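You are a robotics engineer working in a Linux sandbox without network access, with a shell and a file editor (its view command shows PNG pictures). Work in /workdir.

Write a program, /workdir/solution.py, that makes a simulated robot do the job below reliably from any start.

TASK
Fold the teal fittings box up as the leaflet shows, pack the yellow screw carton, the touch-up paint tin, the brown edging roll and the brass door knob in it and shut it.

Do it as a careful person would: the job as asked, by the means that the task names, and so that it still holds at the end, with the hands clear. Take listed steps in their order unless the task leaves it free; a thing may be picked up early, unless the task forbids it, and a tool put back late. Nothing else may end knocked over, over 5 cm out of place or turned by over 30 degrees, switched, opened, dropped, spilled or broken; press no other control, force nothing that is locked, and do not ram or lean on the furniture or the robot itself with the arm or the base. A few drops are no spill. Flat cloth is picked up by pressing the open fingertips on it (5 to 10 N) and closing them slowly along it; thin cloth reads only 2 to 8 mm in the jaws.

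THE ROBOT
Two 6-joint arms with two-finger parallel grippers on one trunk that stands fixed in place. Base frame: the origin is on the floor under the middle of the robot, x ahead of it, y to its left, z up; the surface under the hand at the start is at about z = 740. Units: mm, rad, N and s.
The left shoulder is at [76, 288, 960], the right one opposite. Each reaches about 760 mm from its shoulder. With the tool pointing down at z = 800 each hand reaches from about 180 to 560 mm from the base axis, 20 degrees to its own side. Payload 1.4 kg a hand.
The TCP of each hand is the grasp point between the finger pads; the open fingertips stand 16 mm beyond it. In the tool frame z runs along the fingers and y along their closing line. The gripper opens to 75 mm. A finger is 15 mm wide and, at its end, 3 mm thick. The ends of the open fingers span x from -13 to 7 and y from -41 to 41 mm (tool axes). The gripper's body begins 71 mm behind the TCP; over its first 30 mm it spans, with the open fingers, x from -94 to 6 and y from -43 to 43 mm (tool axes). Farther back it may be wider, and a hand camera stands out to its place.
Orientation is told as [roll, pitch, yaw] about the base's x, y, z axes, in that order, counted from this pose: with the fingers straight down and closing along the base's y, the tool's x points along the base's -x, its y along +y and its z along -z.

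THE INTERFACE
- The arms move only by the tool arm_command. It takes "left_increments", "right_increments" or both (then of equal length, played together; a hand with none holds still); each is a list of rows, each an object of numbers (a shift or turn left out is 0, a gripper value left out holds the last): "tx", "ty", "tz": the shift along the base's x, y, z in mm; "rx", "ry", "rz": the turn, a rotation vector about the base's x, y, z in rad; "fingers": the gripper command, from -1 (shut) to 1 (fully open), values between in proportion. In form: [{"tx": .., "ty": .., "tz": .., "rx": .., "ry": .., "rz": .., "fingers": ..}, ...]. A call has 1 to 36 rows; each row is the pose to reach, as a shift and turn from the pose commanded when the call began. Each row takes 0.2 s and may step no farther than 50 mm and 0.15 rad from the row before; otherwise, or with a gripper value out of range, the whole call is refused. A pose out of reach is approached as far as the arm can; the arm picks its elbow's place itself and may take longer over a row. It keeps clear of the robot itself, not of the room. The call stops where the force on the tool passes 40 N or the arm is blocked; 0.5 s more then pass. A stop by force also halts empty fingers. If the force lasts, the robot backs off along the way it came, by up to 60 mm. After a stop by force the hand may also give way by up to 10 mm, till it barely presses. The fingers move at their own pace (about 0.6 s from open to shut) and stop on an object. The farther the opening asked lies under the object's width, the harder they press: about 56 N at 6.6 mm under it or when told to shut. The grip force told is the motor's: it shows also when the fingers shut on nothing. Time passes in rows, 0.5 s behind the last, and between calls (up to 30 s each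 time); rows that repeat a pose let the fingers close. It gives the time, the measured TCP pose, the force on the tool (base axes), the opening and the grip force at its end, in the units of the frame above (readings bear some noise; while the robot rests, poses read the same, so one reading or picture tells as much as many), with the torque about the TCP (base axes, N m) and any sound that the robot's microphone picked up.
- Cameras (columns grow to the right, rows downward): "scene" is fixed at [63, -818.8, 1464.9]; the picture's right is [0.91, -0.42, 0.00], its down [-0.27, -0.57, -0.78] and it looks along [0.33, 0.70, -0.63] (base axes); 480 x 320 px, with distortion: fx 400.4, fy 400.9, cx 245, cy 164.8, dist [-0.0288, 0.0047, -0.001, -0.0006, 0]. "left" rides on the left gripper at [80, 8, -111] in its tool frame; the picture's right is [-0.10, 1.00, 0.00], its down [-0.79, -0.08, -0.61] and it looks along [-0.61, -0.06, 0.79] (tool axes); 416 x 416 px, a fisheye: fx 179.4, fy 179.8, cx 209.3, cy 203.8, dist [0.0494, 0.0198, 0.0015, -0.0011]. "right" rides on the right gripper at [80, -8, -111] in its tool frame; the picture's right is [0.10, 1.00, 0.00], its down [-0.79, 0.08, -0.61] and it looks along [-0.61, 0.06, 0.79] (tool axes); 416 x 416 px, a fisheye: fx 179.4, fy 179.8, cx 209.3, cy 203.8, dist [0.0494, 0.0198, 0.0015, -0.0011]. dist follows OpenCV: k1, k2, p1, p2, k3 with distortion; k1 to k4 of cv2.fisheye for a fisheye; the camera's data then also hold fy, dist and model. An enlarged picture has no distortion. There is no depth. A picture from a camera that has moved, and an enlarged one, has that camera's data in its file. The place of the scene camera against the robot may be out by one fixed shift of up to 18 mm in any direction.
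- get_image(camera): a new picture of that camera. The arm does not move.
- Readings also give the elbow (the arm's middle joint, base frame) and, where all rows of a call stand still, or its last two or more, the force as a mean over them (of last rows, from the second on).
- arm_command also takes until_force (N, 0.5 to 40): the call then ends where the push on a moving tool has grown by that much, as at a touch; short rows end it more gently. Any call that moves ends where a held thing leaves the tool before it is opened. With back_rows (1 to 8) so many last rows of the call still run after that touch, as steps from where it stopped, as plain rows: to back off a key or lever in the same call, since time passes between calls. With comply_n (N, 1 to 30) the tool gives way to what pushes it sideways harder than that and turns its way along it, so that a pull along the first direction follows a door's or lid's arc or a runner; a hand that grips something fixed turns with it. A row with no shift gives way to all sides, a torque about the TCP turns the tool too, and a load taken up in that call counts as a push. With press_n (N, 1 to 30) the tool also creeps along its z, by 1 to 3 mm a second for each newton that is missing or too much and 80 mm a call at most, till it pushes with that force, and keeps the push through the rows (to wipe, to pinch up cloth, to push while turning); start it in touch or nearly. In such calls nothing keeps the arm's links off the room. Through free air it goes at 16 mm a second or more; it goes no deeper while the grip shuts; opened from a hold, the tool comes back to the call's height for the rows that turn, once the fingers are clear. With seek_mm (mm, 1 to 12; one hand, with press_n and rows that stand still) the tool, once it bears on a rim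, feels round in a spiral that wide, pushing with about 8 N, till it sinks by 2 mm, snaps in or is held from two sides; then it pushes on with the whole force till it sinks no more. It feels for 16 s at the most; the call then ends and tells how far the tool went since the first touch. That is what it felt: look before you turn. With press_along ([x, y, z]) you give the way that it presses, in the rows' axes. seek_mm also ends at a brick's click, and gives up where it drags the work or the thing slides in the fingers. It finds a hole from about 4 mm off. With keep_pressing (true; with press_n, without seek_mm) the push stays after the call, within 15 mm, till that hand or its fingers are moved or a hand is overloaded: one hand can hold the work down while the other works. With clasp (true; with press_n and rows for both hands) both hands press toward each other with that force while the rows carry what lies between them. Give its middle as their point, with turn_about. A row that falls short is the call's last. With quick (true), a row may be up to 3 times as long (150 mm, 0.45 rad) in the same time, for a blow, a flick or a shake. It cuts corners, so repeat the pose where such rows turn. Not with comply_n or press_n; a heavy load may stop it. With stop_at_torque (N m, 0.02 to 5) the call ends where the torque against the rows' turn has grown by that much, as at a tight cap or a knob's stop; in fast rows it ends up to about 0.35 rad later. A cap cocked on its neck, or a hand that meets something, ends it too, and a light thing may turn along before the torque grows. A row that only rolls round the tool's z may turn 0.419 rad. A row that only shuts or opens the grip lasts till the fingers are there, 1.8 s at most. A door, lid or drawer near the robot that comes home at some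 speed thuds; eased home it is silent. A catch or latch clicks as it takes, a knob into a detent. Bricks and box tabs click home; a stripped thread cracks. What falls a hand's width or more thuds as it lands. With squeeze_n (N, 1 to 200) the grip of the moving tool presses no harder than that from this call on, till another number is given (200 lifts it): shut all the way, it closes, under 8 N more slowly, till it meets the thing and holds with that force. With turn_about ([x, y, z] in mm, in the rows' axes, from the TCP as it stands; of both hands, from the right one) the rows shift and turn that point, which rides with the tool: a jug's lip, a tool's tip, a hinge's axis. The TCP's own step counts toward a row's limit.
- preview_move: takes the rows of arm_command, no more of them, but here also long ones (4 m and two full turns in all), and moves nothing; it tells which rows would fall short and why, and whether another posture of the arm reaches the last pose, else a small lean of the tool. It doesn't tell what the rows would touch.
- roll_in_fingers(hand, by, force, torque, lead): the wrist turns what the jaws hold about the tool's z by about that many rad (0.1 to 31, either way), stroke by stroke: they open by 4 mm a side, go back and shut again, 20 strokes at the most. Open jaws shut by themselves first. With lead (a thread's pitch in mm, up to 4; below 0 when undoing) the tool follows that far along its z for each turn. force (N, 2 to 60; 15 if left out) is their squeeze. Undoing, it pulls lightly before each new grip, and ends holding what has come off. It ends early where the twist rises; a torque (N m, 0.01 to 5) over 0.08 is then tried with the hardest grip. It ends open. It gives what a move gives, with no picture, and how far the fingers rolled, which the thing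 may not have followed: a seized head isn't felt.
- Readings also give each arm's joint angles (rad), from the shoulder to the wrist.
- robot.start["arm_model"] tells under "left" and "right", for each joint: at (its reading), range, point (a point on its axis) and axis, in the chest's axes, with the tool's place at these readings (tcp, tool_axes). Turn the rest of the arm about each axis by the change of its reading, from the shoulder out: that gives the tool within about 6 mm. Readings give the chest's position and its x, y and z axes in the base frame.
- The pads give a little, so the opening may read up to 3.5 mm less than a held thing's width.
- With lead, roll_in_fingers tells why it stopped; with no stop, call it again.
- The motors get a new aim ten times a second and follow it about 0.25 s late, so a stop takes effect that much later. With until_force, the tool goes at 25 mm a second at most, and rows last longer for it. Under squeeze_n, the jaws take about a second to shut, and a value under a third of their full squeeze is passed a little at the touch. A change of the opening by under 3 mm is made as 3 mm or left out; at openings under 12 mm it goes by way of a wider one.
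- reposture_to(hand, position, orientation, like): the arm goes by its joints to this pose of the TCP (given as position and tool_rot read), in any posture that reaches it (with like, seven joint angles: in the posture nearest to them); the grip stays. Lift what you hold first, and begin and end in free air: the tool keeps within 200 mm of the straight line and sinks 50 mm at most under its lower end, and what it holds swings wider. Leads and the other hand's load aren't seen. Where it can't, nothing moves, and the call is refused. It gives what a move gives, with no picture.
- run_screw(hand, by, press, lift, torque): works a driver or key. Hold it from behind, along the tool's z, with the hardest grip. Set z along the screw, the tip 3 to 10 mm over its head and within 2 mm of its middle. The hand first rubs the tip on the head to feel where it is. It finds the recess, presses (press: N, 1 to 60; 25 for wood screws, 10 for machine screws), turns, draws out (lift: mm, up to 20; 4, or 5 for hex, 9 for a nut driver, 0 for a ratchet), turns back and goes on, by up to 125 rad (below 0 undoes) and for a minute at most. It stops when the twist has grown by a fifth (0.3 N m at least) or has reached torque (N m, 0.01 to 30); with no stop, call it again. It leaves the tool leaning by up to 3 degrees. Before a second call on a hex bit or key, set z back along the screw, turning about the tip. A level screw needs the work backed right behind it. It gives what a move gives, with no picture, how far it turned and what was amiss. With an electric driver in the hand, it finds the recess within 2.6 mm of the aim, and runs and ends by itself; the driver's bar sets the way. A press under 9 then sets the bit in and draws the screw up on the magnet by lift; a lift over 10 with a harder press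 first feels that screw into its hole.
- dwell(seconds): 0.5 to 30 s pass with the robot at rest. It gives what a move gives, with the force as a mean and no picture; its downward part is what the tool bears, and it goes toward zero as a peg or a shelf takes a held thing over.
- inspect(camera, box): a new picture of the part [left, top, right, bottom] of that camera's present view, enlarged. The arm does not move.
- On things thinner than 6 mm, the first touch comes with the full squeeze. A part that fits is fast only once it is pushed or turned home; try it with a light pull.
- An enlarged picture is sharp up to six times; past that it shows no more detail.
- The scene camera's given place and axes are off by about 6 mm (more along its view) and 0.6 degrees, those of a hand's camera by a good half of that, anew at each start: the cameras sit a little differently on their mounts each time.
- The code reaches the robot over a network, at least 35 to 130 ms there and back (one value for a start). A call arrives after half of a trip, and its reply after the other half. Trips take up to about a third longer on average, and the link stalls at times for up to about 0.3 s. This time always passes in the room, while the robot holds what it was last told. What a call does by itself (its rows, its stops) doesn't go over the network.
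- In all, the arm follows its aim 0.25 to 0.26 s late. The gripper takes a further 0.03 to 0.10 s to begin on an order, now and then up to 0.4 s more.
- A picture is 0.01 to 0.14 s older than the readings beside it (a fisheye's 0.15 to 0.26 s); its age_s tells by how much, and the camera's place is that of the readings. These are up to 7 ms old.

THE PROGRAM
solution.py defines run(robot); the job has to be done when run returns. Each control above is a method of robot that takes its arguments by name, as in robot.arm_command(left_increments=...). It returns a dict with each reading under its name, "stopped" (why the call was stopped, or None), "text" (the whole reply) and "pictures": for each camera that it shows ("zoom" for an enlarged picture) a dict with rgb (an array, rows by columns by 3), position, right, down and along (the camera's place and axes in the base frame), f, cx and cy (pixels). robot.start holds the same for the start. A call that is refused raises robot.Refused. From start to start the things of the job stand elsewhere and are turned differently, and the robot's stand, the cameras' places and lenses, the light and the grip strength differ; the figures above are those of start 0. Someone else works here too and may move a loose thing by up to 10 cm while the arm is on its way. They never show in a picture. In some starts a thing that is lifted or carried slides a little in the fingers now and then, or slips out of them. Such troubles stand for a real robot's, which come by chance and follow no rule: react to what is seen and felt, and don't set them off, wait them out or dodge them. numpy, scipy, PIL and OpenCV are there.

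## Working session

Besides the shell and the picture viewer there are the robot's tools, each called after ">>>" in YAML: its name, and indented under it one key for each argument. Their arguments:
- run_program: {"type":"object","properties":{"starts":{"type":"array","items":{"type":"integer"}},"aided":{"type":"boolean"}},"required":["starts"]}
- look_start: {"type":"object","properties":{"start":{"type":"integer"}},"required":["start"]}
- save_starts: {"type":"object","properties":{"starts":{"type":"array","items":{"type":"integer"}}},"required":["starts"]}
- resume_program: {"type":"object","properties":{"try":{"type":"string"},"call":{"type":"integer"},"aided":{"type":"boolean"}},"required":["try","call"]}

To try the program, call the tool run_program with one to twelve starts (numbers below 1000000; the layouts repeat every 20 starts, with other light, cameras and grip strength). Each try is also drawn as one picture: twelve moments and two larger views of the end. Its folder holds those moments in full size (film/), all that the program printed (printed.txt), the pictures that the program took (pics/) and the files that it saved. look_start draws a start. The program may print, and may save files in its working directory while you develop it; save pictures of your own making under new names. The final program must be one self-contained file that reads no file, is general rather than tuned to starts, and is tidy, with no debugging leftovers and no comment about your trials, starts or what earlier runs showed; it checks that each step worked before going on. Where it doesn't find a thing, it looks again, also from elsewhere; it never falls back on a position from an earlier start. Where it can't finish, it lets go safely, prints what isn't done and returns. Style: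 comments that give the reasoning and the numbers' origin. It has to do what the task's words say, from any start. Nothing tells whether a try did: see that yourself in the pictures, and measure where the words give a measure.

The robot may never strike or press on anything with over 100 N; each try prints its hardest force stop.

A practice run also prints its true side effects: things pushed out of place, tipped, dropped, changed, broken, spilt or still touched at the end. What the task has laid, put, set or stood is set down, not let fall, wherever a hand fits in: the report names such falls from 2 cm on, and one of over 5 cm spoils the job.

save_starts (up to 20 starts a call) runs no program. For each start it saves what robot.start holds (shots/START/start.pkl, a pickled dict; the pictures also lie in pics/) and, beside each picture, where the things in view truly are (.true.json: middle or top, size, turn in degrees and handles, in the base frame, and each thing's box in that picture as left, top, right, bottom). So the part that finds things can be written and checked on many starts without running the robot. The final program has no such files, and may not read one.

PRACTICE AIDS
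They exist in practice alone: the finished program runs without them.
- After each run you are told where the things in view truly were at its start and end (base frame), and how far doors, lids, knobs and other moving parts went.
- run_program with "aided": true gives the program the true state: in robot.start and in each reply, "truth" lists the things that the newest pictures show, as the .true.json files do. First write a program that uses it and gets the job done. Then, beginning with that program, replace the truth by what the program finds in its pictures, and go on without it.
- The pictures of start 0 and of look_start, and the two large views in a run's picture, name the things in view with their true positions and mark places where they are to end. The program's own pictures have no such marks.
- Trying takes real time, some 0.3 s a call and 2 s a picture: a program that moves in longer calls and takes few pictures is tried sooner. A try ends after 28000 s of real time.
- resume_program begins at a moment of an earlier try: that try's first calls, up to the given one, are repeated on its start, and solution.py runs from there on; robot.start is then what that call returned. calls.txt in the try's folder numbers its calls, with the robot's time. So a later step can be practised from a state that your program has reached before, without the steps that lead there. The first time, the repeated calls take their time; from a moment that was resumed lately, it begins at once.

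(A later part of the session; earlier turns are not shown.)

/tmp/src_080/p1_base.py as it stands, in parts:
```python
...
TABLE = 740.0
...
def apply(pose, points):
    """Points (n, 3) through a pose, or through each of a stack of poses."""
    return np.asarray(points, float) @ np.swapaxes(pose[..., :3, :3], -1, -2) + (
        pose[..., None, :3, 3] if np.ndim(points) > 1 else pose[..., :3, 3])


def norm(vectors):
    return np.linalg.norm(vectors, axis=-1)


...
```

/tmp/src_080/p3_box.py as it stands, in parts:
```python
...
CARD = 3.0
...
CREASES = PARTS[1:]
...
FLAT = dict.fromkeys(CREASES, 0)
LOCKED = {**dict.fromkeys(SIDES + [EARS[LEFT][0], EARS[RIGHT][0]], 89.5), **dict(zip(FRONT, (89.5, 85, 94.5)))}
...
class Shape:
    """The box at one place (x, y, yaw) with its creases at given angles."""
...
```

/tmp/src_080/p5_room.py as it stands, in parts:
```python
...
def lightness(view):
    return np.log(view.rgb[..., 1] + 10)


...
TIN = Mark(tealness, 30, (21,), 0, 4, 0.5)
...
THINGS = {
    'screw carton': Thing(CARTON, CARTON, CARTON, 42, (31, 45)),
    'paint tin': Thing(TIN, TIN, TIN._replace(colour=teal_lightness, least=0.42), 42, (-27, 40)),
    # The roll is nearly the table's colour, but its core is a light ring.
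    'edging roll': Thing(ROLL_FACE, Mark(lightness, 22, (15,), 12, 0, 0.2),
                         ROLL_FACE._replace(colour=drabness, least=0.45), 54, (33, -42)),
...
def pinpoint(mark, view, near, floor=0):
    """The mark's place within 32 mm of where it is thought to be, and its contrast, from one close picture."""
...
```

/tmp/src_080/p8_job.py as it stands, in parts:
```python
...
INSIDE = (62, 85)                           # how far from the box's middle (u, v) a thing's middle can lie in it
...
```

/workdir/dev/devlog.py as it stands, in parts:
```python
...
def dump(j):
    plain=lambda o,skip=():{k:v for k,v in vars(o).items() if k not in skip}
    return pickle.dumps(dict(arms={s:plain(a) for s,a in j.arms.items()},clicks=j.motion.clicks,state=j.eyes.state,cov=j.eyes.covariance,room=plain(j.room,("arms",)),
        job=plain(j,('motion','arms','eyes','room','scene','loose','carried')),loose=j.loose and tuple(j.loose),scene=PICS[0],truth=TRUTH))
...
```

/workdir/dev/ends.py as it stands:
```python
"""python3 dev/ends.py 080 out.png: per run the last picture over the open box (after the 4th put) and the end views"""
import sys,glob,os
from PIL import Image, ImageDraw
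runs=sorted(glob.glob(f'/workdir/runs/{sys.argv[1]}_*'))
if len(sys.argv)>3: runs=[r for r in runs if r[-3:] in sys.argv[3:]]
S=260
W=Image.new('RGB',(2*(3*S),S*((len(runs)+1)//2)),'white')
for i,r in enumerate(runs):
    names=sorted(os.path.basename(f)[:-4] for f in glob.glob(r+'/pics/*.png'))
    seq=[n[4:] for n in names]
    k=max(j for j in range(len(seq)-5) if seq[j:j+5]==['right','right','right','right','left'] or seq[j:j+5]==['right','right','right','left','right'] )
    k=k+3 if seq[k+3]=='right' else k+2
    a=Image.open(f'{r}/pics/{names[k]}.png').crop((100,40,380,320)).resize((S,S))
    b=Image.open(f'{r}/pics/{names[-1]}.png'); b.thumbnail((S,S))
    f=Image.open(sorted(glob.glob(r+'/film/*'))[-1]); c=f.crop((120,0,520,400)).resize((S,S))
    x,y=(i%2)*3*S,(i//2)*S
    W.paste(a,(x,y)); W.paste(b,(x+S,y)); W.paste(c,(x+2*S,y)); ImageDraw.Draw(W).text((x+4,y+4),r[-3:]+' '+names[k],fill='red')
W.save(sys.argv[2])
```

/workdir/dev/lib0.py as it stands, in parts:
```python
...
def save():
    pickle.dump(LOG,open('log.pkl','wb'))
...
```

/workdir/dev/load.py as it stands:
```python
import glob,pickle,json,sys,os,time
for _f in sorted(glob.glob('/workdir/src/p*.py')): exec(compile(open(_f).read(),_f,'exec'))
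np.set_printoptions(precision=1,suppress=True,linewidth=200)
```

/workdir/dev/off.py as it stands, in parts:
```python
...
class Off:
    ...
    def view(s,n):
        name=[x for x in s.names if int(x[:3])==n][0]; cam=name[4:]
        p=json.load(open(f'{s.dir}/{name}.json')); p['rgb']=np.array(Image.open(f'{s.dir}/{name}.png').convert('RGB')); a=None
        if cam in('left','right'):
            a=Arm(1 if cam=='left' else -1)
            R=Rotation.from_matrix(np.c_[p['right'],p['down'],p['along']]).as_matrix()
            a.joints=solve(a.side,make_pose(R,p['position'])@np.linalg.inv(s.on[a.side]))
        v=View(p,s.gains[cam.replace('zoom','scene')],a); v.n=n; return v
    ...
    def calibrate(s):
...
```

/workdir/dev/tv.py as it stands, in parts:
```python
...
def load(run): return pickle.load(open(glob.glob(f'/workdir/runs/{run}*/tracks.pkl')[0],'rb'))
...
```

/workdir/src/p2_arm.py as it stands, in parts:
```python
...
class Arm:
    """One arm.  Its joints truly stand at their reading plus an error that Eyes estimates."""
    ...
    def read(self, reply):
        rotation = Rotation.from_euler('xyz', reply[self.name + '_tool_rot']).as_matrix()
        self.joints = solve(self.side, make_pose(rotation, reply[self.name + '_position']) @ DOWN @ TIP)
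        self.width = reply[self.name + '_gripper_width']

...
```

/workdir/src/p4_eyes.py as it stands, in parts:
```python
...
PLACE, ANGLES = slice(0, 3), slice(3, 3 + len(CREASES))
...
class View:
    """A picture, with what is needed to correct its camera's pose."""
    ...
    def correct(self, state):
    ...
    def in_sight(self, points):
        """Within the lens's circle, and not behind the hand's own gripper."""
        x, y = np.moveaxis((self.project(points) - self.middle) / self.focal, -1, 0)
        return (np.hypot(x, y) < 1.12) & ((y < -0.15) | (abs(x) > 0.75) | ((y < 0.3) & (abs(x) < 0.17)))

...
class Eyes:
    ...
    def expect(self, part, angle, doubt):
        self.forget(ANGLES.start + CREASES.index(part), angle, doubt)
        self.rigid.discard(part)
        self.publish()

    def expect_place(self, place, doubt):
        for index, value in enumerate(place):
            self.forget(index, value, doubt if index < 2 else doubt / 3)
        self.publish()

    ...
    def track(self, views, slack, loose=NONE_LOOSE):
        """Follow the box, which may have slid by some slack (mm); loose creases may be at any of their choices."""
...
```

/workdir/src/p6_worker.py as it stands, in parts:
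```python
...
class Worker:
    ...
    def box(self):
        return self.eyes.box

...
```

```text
truly, at the start (base frame, mm): teal fittings box middle [396.0, -63.0, 741.0], turned -72.0 degrees; yellow screw carton middle [440.0, 145.0, 752.0], turned -130.0 degrees; teal fittings box inside top [398.0, -62.0, 743.0], turned -72.0 degrees; touch-up paint tin middle [541.0, 195.0, 755.0], turned 68.0 degrees; brown edging roll middle [440.0, -239.0, 751.0], turned -128.0 degrees; brass door knob middle [253.0, -269.0, 753.0], turned -108.0 degrees; teal fittings box left side middle [360.0, 52.0, 741.0], turned to 0.0 degrees (shut 90.0, open 0.0); teal fittings box left front ear middle [262.0, 21.0, 741.0], turned to -0.0 degrees (shut 90.0, open 0.0); teal fittings box left back ear middle [455.0, 82.0, 741.0], turned to 0.0 degrees (shut 90.0, open 0.0); teal fittings box wall top middle [274.0, -102.0, 741.0], turned to -0.0 degrees (shut 90.0, open 0.0); teal fittings box front wall middle [300.0, -93.0, 741.0], turned to -0.0 degrees (shut 90.0, open 0.0); teal fittings box inner wall middle [248.0, -110.0, 741.0], turned to 0.0 degrees (shut 90.0, open 0.0); teal fittings box right front ear middle [335.0, -209.0, 741.0], turned to -0.0 degrees (shut 90.0, open 0.0); teal fittings box back wall middle [492.0, -33.0, 741.0], turned to -0.0 degrees (shut 90.0, open 0.0); teal fittings box right side middle [432.0, -178.0, 741.0], turned to 0.0 degrees (shut 90.0, open 0.0); teal fittings box left lid wing middle [553.0, 102.0, 741.0], turned to 0.0 degrees (shut 90.0, open 0.0)
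truly, at the end (base frame, mm): teal fittings box wall top middle [321.0, -70.0, 790.0], turned to 82.1 degrees (shut 90.0, open 0.0); teal fittings box front wall middle [319.0, -72.0, 766.0], turned to 89.5 degrees (shut 90.0, open 0.0); teal fittings box left side middle [305.0, 51.0, 766.0], turned to 89.5 degrees (shut 90.0, open 0.0); teal fittings box inner wall middle [324.0, -67.0, 767.0], turned to 97.0 degrees (shut 90.0, open 0.0); teal fittings box right side middle [442.0, -86.0, 766.0], turned to 89.5 degrees (shut 90.0, open 0.0); teal fittings box right lid wing middle [441.0, -82.0, 768.0], turned to 87.8 degrees (shut 90.0, open 0.0); teal fittings box back wall middle [428.0, 36.0, 766.0], turned to 90.3 degrees (shut 90.0, open 0.0); teal fittings box lid middle [377.0, -14.0, 787.0], turned to 92.1 degrees (shut 90.0, open 0.0)
truly, parts that move: teal fittings box left side turns from 90 (shut) to 0 (open) degrees: 0 at the start, 0 to 142.8 on the way, 89.5 at the end; teal fittings box left front ear turns from 90 (shut) to 0 (open) degrees: -0 at the start, -14 to 144.4 on the way, 89.6 at the end; teal fittings box left back ear turns from 90 (shut) to 0 (open) degrees: 0 at the start, -14.3 to 144.9 on the way, 89.8 at the end; teal fittings box wall top turns from 90 (shut) to 0 (open) degrees: -0 at the start, -0 to 83.8 on the way, 82.1 at the end; teal fittings box front wall turns from 90 (shut) to 0 (open) degrees: -0 at the start, -1 to 91 on the way, 89.5 at the end; teal fittings box inner wall turns from 90 (shut) to 0 (open) degrees: 0 at the start, 0 to 119 on the way, 97 at the end; teal fittings box right front ear turns from 90 (shut) to 0 (open) degrees: -0 at the start, -13.6 to 144.7 on the way, 89.6 at the end; teal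 fittings box back wall turns from 90 (shut) to 0 (open) degrees: -0 at the start, -1.4 to 90.5 on the way, 90.3 at the end
locking the front wall: the right fingers read 0.0 mm, not a card
folding the left wing in: stopped in row 2 (left hand): the force on the tool passed its limit at 40 N (the readings are from after the stop); the commanded pose is now the measured one
folding the left wing in: stopped in row 2 (left hand): the force on the tool passed its limit at 40 N (the readings are from after the stop); the commanded pose is now the measured one
The box is folded, packed and shut.

start 226: the program ran to its end; ended at 1254 s after 717 calls; force stops 0; side effects: none; picture: runs/083_start226/film.png
truly, at the start (base frame, mm): teal fittings box middle [393.0, -29.0, 741.0], turned -88.0 degrees; yellow screw carton middle [205.0, 227.0, 752.0], turned 84.0 degrees; teal fittings box inside top [394.0, -29.0, 743.0], turned -88.0 degrees; touch-up paint tin middle [502.0, 207.0, 755.0], turned 122.0 degrees; brown edging roll middle [331.0, -241.0, 751.0], turned 62.0 degrees; brass door knob middle [564.0, -254.0, 753.0], turned -107.0 degrees; teal fittings box left front ear middle [286.0, 88.0, 741.0], turned to -0.0 degrees (shut 90.0, open 0.0); teal fittings box left side middle [389.0, 92.0, 741.0], turned to 0.0 degrees (shut 90.0, open 0.0); teal fittings box front wall middle [292.0, -32.0, 741.0], turned to -0.0 degrees (shut 90.0, open 0.0); teal fittings box wall top middle [264.0, -33.0, 741.0], turned to -0.0 degrees (shut 90.0, open 0.0); teal fittings box right front ear middle [294.0, -153.0, 741.0], turned to -0.0 degrees (shut 90.0, open 0.0); teal fittings box inner wall middle [238.0, -34.0, 741.0], turned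 to 0.0 degrees (shut 90.0, open 0.0); teal fittings box left back ear middle [489.0, 95.0, 741.0], turned to 0.0 degrees (shut 90.0, open 0.0); teal fittings box right side middle [397.0, -150.0, 741.0], turned to 0.0 degrees (shut 90.0, open 0.0); teal fittings box back wall middle [493.0, -26.0, 741.0], turned to -0.0 degrees (shut 90.0, open 0.0); teal fittings box right back ear middle [497.0, -146.0, 741.0], turned to 0.0 degrees (shut 90.0, open 0.0)
truly, at the end (base frame, mm): teal fittings box wall top middle [333.0, -61.0, 790.0], turned to 86.9 degrees (shut 90.0, open 0.0); teal fittings box left lid wing middle [319.0, 59.0, 774.0], turned to 87.7 degrees (shut 90.0, open 0.0); teal fittings box front wall middle [331.0, -63.0, 766.0], turned to 89.4 degrees (shut 90.0, open 0.0); teal fittings box left side middle [314.0, 59.0, 766.0], turned to 89.5 degrees (shut 90.0, open 0.0); teal fittings box lid flap middle [339.0, -55.0, 774.0], turned to 88.3 degrees (shut 90.0, open 0.0); fittings box leaflet middle [706.0, -374.0, 873.0], turned -90.0 degrees; teal fittings box right side middle [454.0, -74.0, 766.0], turned to 89.5 degrees (shut 90.0, open 0.0); teal fittings box right lid wing middle [454.0, -68.0, 774.0], turned to 87.7 degrees (shut 90.0, open 0.0); teal fittings box back wall middle [437.0, 49.0, 766.0], turned to 87.2 degrees (shut 90.0, open 0.0); pin-on hinge middle [378.0, -855.0, 759.0], turned -90.0 degrees
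truly, parts that move: teal fittings box left front ear turns from 90 (shut) to 0 (open) degrees: -0 at the start, -14.2 to 144.7 on the way, 89.6 at the end; teal fittings box left side turns from 90 (shut) to 0 (open) degrees: 0 at the start, 0 to 142.9 on the way, 89.5 at the end; teal fittings box front wall turns from 90 (shut) to 0 (open) degrees: -0 at the start, -1.1 to 91.3 on the way, 89.4 at the end; teal fittings box wall top turns from 90 (shut) to 0 (open) degrees: -0 at the start, -0 to 87.7 on the way, 86.9 at the end; teal fittings box right front ear turns from 90 (shut) to 0 (open) degrees: -0 at the start, -17.5 to 143.7 on the way, 89.6 at the end; teal fittings box inner wall turns from 90 (shut) to 0 (open) degrees: 0 at the start, 0 to 114.2 on the way, 92.3 at the end; teal fittings box left back ear turns from 90 (shut) to 0 (open) degrees: 0 at the start, -14.5 to 145.8 on the way, 89.4 at the end; teal fittings box right side turns from 90 (shut) to 0 (open) degrees: 0 at the start, 0 to 143.9 on the way, 89.5 at the end
The box is folded, packed and shut.

start 227: the program ran to its end; ended at 1395 s after 821 calls; force stops 0; side effects: none; picture: runs/083_start227/film.png
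truly, at the start (base frame, mm): teal fittings box middle [341.0, 18.0, 741.0], turned -88.0 degrees; yellow screw carton middle [373.0, 303.0, 752.0], turned 123.0 degrees; teal fittings box inside top [343.0, 18.0, 743.0], turned -88.0 degrees; touch-up paint tin middle [558.0, 207.0, 755.0], turned 92.0 degrees; brown edging roll middle [442.0, -299.0, 751.0], turned -145.0 degrees; brass door knob middle [274.0, -196.0, 753.0], turned 48.0 degrees; teal fittings box right side middle [347.0, -103.0, 741.0], turned to 0.0 degrees (shut 90.0, open 0.0); teal fittings box right front ear middle [244.0, -107.0, 741.0], turned to -0.0 degrees (shut 90.0, open 0.0); teal fittings box right back ear middle [447.0, -98.0, 741.0], turned to 0.0 degrees (shut 90.0, open 0.0); teal fittings box front wall middle [241.0, 13.0, 741.0], turned to -0.0 degrees (shut 90.0, open 0.0); teal fittings box wall top middle [213.0, 12.0, 741.0], turned to -0.0 degrees (shut 90.0, open 0.0); teal fittings box left side middle [336.0, 138.0, 741.0], turned to 0.0 degrees (shut 90.0, open 0.0); teal fittings box inner wall middle [186.0, 11.0, 741.0], turned to 0.0 degrees (shut 90.0, open 0.0); teal fittings box back wall middle [442.0, 22.0, 741.0], turned to -0.0 degrees (shut 90.0, open 0.0); teal fittings box left front ear middle [234.0, 134.0, 741.0], turned to -0.0 degrees (shut 90.0, open 0.0); teal fittings box left back ear middle [436.0, 142.0, 741.0], turned to 0.0 degrees (shut 90.0, open 0.0)
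truly, at the end (base frame, mm): fittings box leaflet middle [659.0, -334.0, 873.0], turned -85.0 degrees; teal fittings box wall top middle [334.0, -72.0, 790.0], turned to 85.4 degrees (shut 90.0, open 0.0); teal fittings box front wall middle [332.0, -74.0, 766.0], turned to 89.4 degrees (shut 90.0, open 0.0); pin-on hinge middle [379.0, -805.0, 759.0], turned -90.0 degrees; teal fittings box inner wall middle [337.0, -69.0, 766.0], turned to 93.7 degrees (shut 90.0, open 0.0); teal fittings box right side middle [455.0, -82.0, 766.0], turned to 89.7 degrees (shut 90.0, open 0.0); teal fittings box right lid wing middle [455.0, -77.0, 771.0], turned to 87.8 degrees (shut 90.0, open 0.0); teal fittings box left lid wing middle [318.0, 48.0, 771.0], turned to 87.8 degrees (shut 90.0, open 0.0); teal fittings box left side middle [312.0, 48.0, 766.0], turned to 89.7 degrees (shut 90.0, open 0.0); teal fittings box back wall middle [436.0, 40.0, 766.0], turned to 87.3 degrees (shut 90.0, open 0.0); teal fittings box lid middle [388.0, -12.0, 789.0], turned to 92.7 degrees (shut 90.0, open 0.0)
truly, parts that move: teal fittings box right side turns from 90 (shut) to 0 (open) degrees: 0 at the start, 0 to 142.2 on the way, 89.7 at the end; teal fittings box right front ear turns from 90 (shut) to 0 (open) degrees: -0 at the start, -12.7 to 144.4 on the way, 89.6 at the end; teal fittings box right back ear turns from 90 (shut) to 0 (open) degrees: 0 at the start, -13 to 145.6 on the way, 86.6 at the end; teal fittings box front wall turns from 90 (shut) to 0 (open) degrees: -0 at the start, -0.3 to 91.3 on the way, 89.4 at the end; teal fittings box wall top turns from 90 (shut) to 0 (open) degrees: -0 at the start, -0 to 86.4 on the way, 85.4 at the end; teal fittings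 box left side turns from 90 (shut) to 0 (open) degrees: 0 at the start, 0 to 143.4 on the way, 89.7 at the end; teal fittings box inner wall turns from 90 (shut) to 0 (open) degrees: 0 at the start, 0 to 109.6 on the way, 93.7 at the end; teal fittings box back wall turns from 90 (shut) to 0 (open) degrees: -0 at the start, -0.9 to 90.5 on the way, 87.3 at the end
folding the left front ear in: a pose was out of reach
folding the left front ear in: a pose was out of reach
The box is folded, packed and shut.
```

```bash
cd /workdir; cmp solution.py runs/083_start217/solution.py && echo same; mkdir -p /tmp/src_083 && cp src/* /tmp/src_083/ && cp solution.py /tmp/solution_083.py; python3 dev/ends.py 083 /tmp/ends_a.png 212 213 214 215 216 218 219 221 224 226 227; ls runs/083_start217/pics/*.png | xargs -n1 basename | tail -90 | tr '\n' ' '
```

```text
same
515_right.png 526_left.png 527_right.png 528_zoom.png 531_right.png 536_left.png 537_right.png 538_zoom.png 542_right.png 549_left.png 550_right.png 551_zoom.png 555_right.png 564_left.png 565_right.png 566_zoom.png 569_right.png 577_left.png 578_right.png 579_zoom.png 582_right.png 593_left.png 594_right.png 595_zoom.png 599_left.png 607_left.png 608_right.png 609_zoom.png 612_left.png 620_left.png 621_right.png 622_zoom.png 625_left.png 634_left.png 635_right.png 636_zoom.png 639_left.png 649_left.png 650_right.png 651_zoom.png 655_right.png 661_left.png 662_right.png 663_zoom.png 666_left.png 674_left.png 675_right.png 676_zoom.png 681_left.png 687_left.png 693_left.png 696_left.png 699_zoom.png 701_left.png 704_left.png 707_right.png 710_right.png 714_left.png 717_left.png 720_zoom.png 722_left.png 726_left.png 729_right.png 732_right.png 736_left.png 739_left.png 742_zoom.png 744_left.png 747_left.png 750_right.png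 753_right.png 758_left.png 761_left.png 764_zoom.png 766_left.png 769_left.png 772_right.png 775_right.png 779_left.png 783_right.png 788_left.png 789_right.png 790_zoom.png 796_left.png 799_zoom.png 801_left.png 804_left.png 807_right.png 810_right.png 814_left.png 
```

View /tmp/ends_a.png

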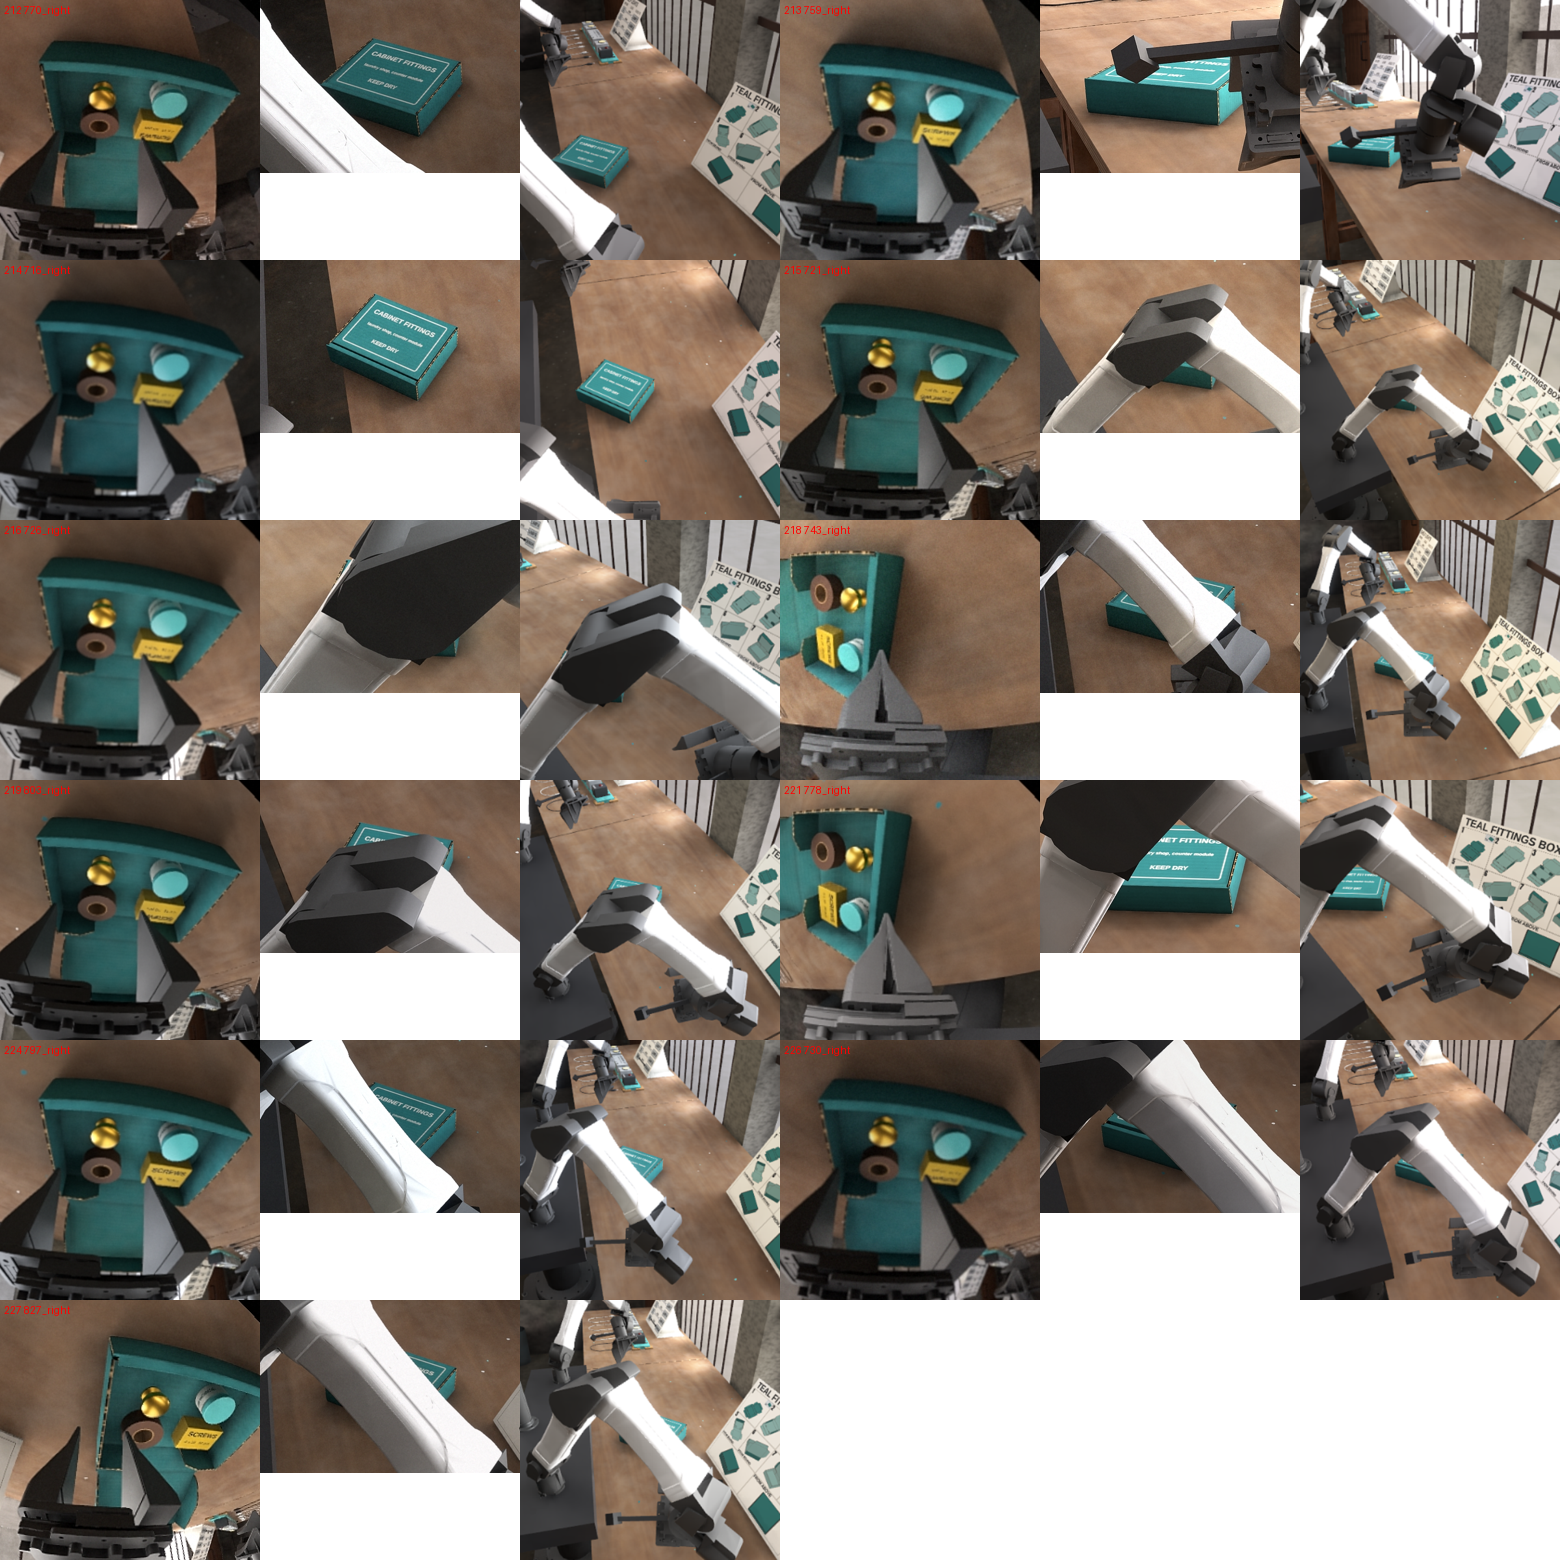

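>>> save_starts:
  starts: [212,217,219,221,224,227]

```text
shots/212: start.pkl, pics/000_scene.true.json, pics/000_right.true.json, pics/000_left.true.json
shots/217: start.pkl, pics/000_scene.true.json, pics/000_right.true.json, pics/000_left.true.json
shots/219: start.pkl, pics/000_scene.true.json, pics/000_right.true.json, pics/000_left.true.json
shots/221: start.pkl, pics/000_scene.true.json, pics/000_right.true.json, pics/000_left.true.json
shots/224: start.pkl, pics/000_scene.true.json, pics/000_right.true.json, pics/000_left.true.json
shots/227: start.pkl, pics/000_scene.true.json, pics/000_right.true.json, pics/000_left.true.json
```

```bash
cd /workdir; python3 - <<'EOF'
from PIL import Image, ImageDraw
ns=['693_left','696_left','701_left','704_left','714_left','717_left','736_left','739_left','796_left','814_left','761_left','758_left']
W=Image.new('RGB',(416*4,416*3))
for i,n in enumerate(ns):
    im=Image.open(f'/workdir/runs/083_start217/pics/{n}.png').convert('RGB'); ImageDraw.Draw(im).text((4,4),n,fill='red'); W.paste(im,(416*(i%4),416*(i//4)))
W.save('/tmp/s217.png')
EOF
```

```text
(no output)
```

View /tmp/s217.png

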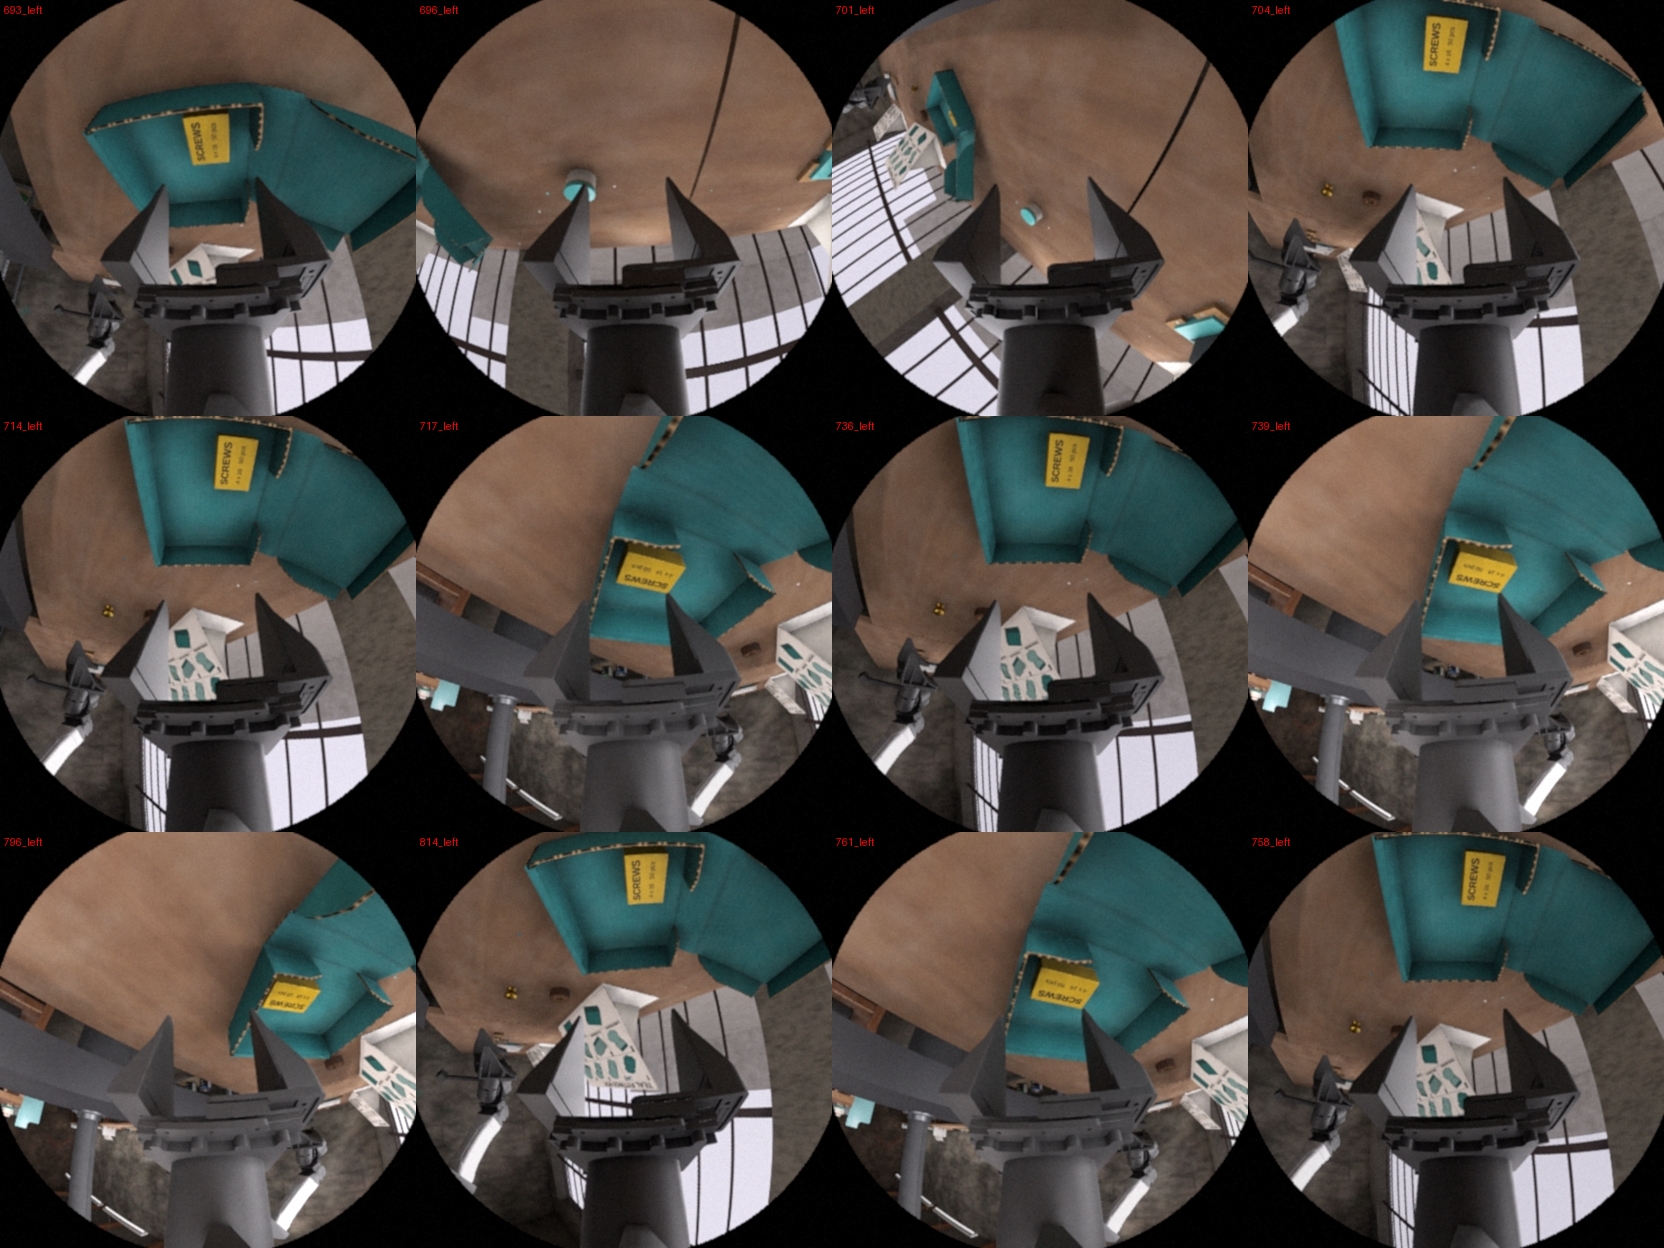

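```bash
cd /workdir; cat > dev/tin.py <<'EOF'
"""true and false sightings of things in the box, on logged pictures"""
exec(open('/workdir/dev/load.py').read())
NAMES={'screw carton':'yellow screw carton','paint tin':'touch-up paint tin','edging roll':'brown edging roll','door knob':'brass door knob'}
out=[]
for run in sorted(sum((glob.glob(f'/workdir/runs/{a}_*') for a in sys.argv[2:]),[])):
    if not os.path.exists(run+'/tracks.pkl'): continue
    T,P=pickle.load(open(run+'/tracks.pkl','rb'))
    for n,(p,g,a,truth) in P.items():
        if not a or 'inner wall' not in truth or truth['inner wall']['now']<85 or truth['wall top']['now']<78 or truth['back wall']['now']>50: continue
        recs=[t for t in T if t['n']<=n+3]; rec=([t for t in T if n in t['views']] or recs)[-1]
        st=rec['after']; box=Shape(st[PLACE],zip(CREASES,st[ANGLES]))
        arm=Arm(a[0]); arm.joints,arm.sense=a[1],a[2]; v=View(p,g,arm); v.correct(st)
        local=apply(np.linalg.inv(box.pose),v.eye)
        if np.hypot(*local[:2])>1.3*local[2] or not v.in_sight(apply(box.pose,np.array([[-27,40,30.]])))[0]: continue
        t=truth.get(NAMES['paint tin']); tin=None
        if t and (abs(apply(np.linalg.inv(box.pose),np.array(t['centre'],float))[:2])<(62,85)).all(): tin=np.array(t['centre'][:2])
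        if tin is not None and t['centre'][2]>765: continue
        out.append((run[-12:],n,p,g,a,st,tin))
pickle.dump(out,open(sys.argv[1],'wb')); print(len(out),sum(o[-1] is not None for o in out))
EOF
time python3 dev/tin.py /tmp/tin.pkl 072 077 079
```

```text
714 322
real	0m24.719s
user	0m20.461s
sys	0m2.337s
```

```bash
cd /workdir; cat > /tmp/tin2.py <<'EOF'
exec(open('/workdir/dev/off.py').read())
D=pickle.load(open('/tmp/tin.pkl','rb'))[::2]
def clipped(q):
    def f(view):
        teal=view.warmth<-0.05; L=lightness(view); usual=np.percentile(L[teal],q)
        return np.maximum(np.where(teal,L,usual),usual)
    return f
FS={'old':teal_lightness,'clip50':clipped(50),'clip70':clipped(70)}
def best(v,box,f):
    mark=TIN._replace(colour=(lambda c:(lambda view:c))(f(v))); r=[]
    for th in THINGS.values():
        near=np.array([*apply(box.pose,[*th.slot,0])[:2],0]); place,c=pinpoint(mark,v,near,CARD)
        if (abs(apply(np.linalg.inv(box.pose),[*place[:2],TABLE])[:2])<INSIDE).all(): r.append((c,place))
    return max(r,key=lambda x:x[0]) if r else (0,np.zeros(3))
R={k:([],[],[]) for k in FS}
for run,n,p,g,a,st,tin in D:
    box=Shape(st[PLACE],zip(CREASES,st[ANGLES])); arm=Arm(a[0]); arm.joints,arm.sense=a[1],a[2]; v=View(p,g,arm); v.correct(st)
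    for k,f in FS.items():
        c,place=best(v,box,f)
        if tin is None: R[k][1].append((c,run,n))
        else: R[k][0].append((c,run,n)); R[k][2].append(norm(place[:2]-tin))
np.set_printoptions(precision=2)
for k,(t,f,e) in R.items():
    print(k,'true',len(t),np.percentile([x[0] for x in t],[0,2,5,25,50,90]),'false',len(f),np.percentile([x[0] for x in f],[50,90,97,99,100]),'err',np.percentile(e,[50,90,99]))
    print('   ',[(round(float(c),2),r[:3]+r[-4:],n) for c,r,n in sorted(t)[:5]],[(round(float(c),2),r[:3]+r[-4:],n) for c,r,n in sorted(f)[-5:]])
O=Off('083_start217'); E=O.calibrate()
for n in (714,736,758,779,814):
    v=O.view(n); v.correct(E.state); box=Shape((444,-68,45) if n>790 else (387,-8,45),{})
    ang=dict.fromkeys(CREASES,87.); ang.update(LOCKED); ang.update({'back wall':27.,'lid':1})
    for p,a in ang.items(): E.expect(p,a,1.5)
    E.expect_place(box.place,10); ok=E.track([v],15)
    print(n,ok,E.box.place,[round(float(best(v,E.box,f)[0]),2) for f in FS.values()])
EOF
time python3 /tmp/tin2.py
```

```text
old true 160 [0.52 0.65 0.69 0.74 0.78 0.92] false 197 [0.25 0.37 1.02 1.08 1.15] err [ 7.9  13.51 74.59]
    [(0.52, '077t150', 582), (0.64, '072t126', 544), (0.64, '079t178', 530), (0.65, '079t171', 944), (0.66, '072t128', 564)] [(1.07, '079t173', 541), (1.07, '077t153', 689), (1.08, '079t162', 483), (1.14, '079t161', 558), (1.15, '079t161', 584)]
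clip50 true 160 [0.09 0.54 0.56 0.62 0.69 0.89] false 197 [0.11 0.29 1.04 1.08 1.14] err [ 7.98 13.24 84.38]
    [(0.09, '077t150', 582), (0.52, '072t137', 531), (0.53, '079t160', 601), (0.54, '077t147', 576), (0.54, '079t178', 530)] [(1.06, '072t128', 523), (1.06, '079t173', 541), (1.08, '079t162', 483), (1.1, '079t161', 584), (1.14, '079t161', 558)]
clip70 true 160 [0.08 0.38 0.4  0.48 0.54 0.75] false 197 [0.06 0.3  1.05 1.07 1.13] err [ 7.98 13.45 84.38]
    [(0.08, '077t150', 582), (0.38, '079t171', 944), (0.38, '072t137', 531), (0.38, '079t160', 601), (0.39, '077t158', 574)] [(1.06, '072t131', 327), (1.07, '079t162', 483), (1.07, '077t153', 689), (1.07, '079t161', 584), (1.13, '079t161', 558)]Traceback (most recent call last):
  File "/tmp/tin2.py", line 28, in <module>
    v=O.view(n); v.correct(E.state); box=Shape((444,-68,45) if n>790 else (387,-8,45),{})
                                         ~~~~~^^^^^^^^^^^^^^^^^^^^^^^^^^^^^^^^^^^^^^^^^^^
  File "/workdir/src/p3_box.py", line 113, in __init__
    self.frames = np.array([self.pose @ panel_frame(part, self.angles) for part in PARTS])
                                        ~~~~~~~~~~~^^^^^^^^^^^^^^^^^^^
  File "/workdir/src/p3_box.py", line 95, in panel_frame
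    return panel_frame(panel.parent, angles) @ panel.hinge @ rot(0, angles[part]) @ np.linalg.inv(panel.hinge)
                                                                    ~~~~~~^^^^^^
KeyError: 'front wall'

real	0m50.421s
user	0m51.076s
sys	0m0.376s
```

```bash
cd /workdir; python3 - <<'EOF'
s=open('/tmp/tin2.py').read()
s=s.replace("box=Shape((444,-68,45) if n>790 else (387,-8,45),{})","box=Shape((444,-68,45) if n>790 else (387,-8,45),FLAT)")
s=s.replace("O=Off(","""for k in FS: print(k,np.sort([round(float(x[0]),2) for x in R[k][1]])[-26:])
bad=sorted(R['clip50'][1])[-20:]+sorted(R['clip50'][0])[:1]
ims=[]
for c,r,n in bad:
    p=[d for d in D if d[0]==r and d[1]==n][0][2]; im=np.ascontiguousarray(np.asarray(p['rgb'],np.uint8)[...,::-1]); cv2.putText(im,'%.2f %s %d'%(c,r[:3]+r[-3:],n),(5,25),0,0.8,(0,0,255),2); ims.append(cv2.resize(im,(230,230)))
cv2.imwrite('/tmp/bad.png',np.vstack([np.hstack(ims[i:i+7]) for i in (0,7,14)]))
O=Off(""")
open('/tmp/tin2.py','w').write(s)
EOF
python3 /tmp/tin2.py | tail -14
```

```text
old true 160 [0.52 0.65 0.69 0.74 0.78 0.92] false 197 [0.25 0.37 1.02 1.08 1.15] err [ 7.9  13.51 74.59]
    [(0.52, '077t150', 582), (0.64, '072t126', 544), (0.64, '079t178', 530), (0.65, '079t171', 944), (0.66, '072t128', 564)] [(1.07, '079t173', 541), (1.07, '077t153', 689), (1.08, '079t162', 483), (1.14, '079t161', 558), (1.15, '079t161', 584)]
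clip50 true 160 [0.09 0.54 0.56 0.62 0.69 0.89] false 197 [0.11 0.29 1.04 1.08 1.14] err [ 7.98 13.24 84.38]
    [(0.09, '077t150', 582), (0.52, '072t137', 531), (0.53, '079t160', 601), (0.54, '077t147', 576), (0.54, '079t178', 530)] [(1.06, '072t128', 523), (1.06, '079t173', 541), (1.08, '079t162', 483), (1.1, '079t161', 584), (1.14, '079t161', 558)]
clip70 true 160 [0.08 0.38 0.4  0.48 0.54 0.75] false 197 [0.06 0.3  1.05 1.07 1.13] err [ 7.98 13.45 84.38]
    [(0.08, '077t150', 582), (0.38, '079t171', 944), (0.38, '072t137', 531), (0.38, '079t160', 601), (0.39, '077t158', 574)] [(1.06, '072t131', 327), (1.07, '079t162', 483), (1.07, '077t153', 689), (1.07, '079t161', 584), (1.13, '079t161', 558)]
old [0.35 0.35 0.35 0.36 0.37 0.37 0.38 0.39 0.49 0.5  0.5  0.62 0.64 0.81 0.86 0.86 0.99 1.   1.01 1.01 1.06 1.07 1.07 1.08 1.14 1.15]
clip50 [0.19 0.22 0.22 0.26 0.26 0.29 0.29 0.36 0.42 0.44 0.63 0.65 0.67 0.87 0.88 0.91 1.   1.   1.01 1.04 1.06 1.06 1.06 1.08 1.1  1.14]
clip70 [0.19 0.2  0.22 0.23 0.27 0.29 0.3  0.37 0.43 0.44 0.64 0.67 0.69 0.9  0.9  0.93 0.98 1.02 1.03 1.05 1.06 1.06 1.07 1.07 1.07 1.13]
714 True [389.   -14.98  39.61] [0.4, 0.36, 0.37]
736 True [386.04 -12.08  38.28] [0.86, 0.85, 0.87]
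758 True [388.99 -15.34  39.56] [0.38, 0.34, 0.35]
779 True [384.99 -12.12  37.98] [0.93, 0.93, 0.95]
814 True [441.12 -65.99  45.93] [0.75, 0.65, 0.66]
```

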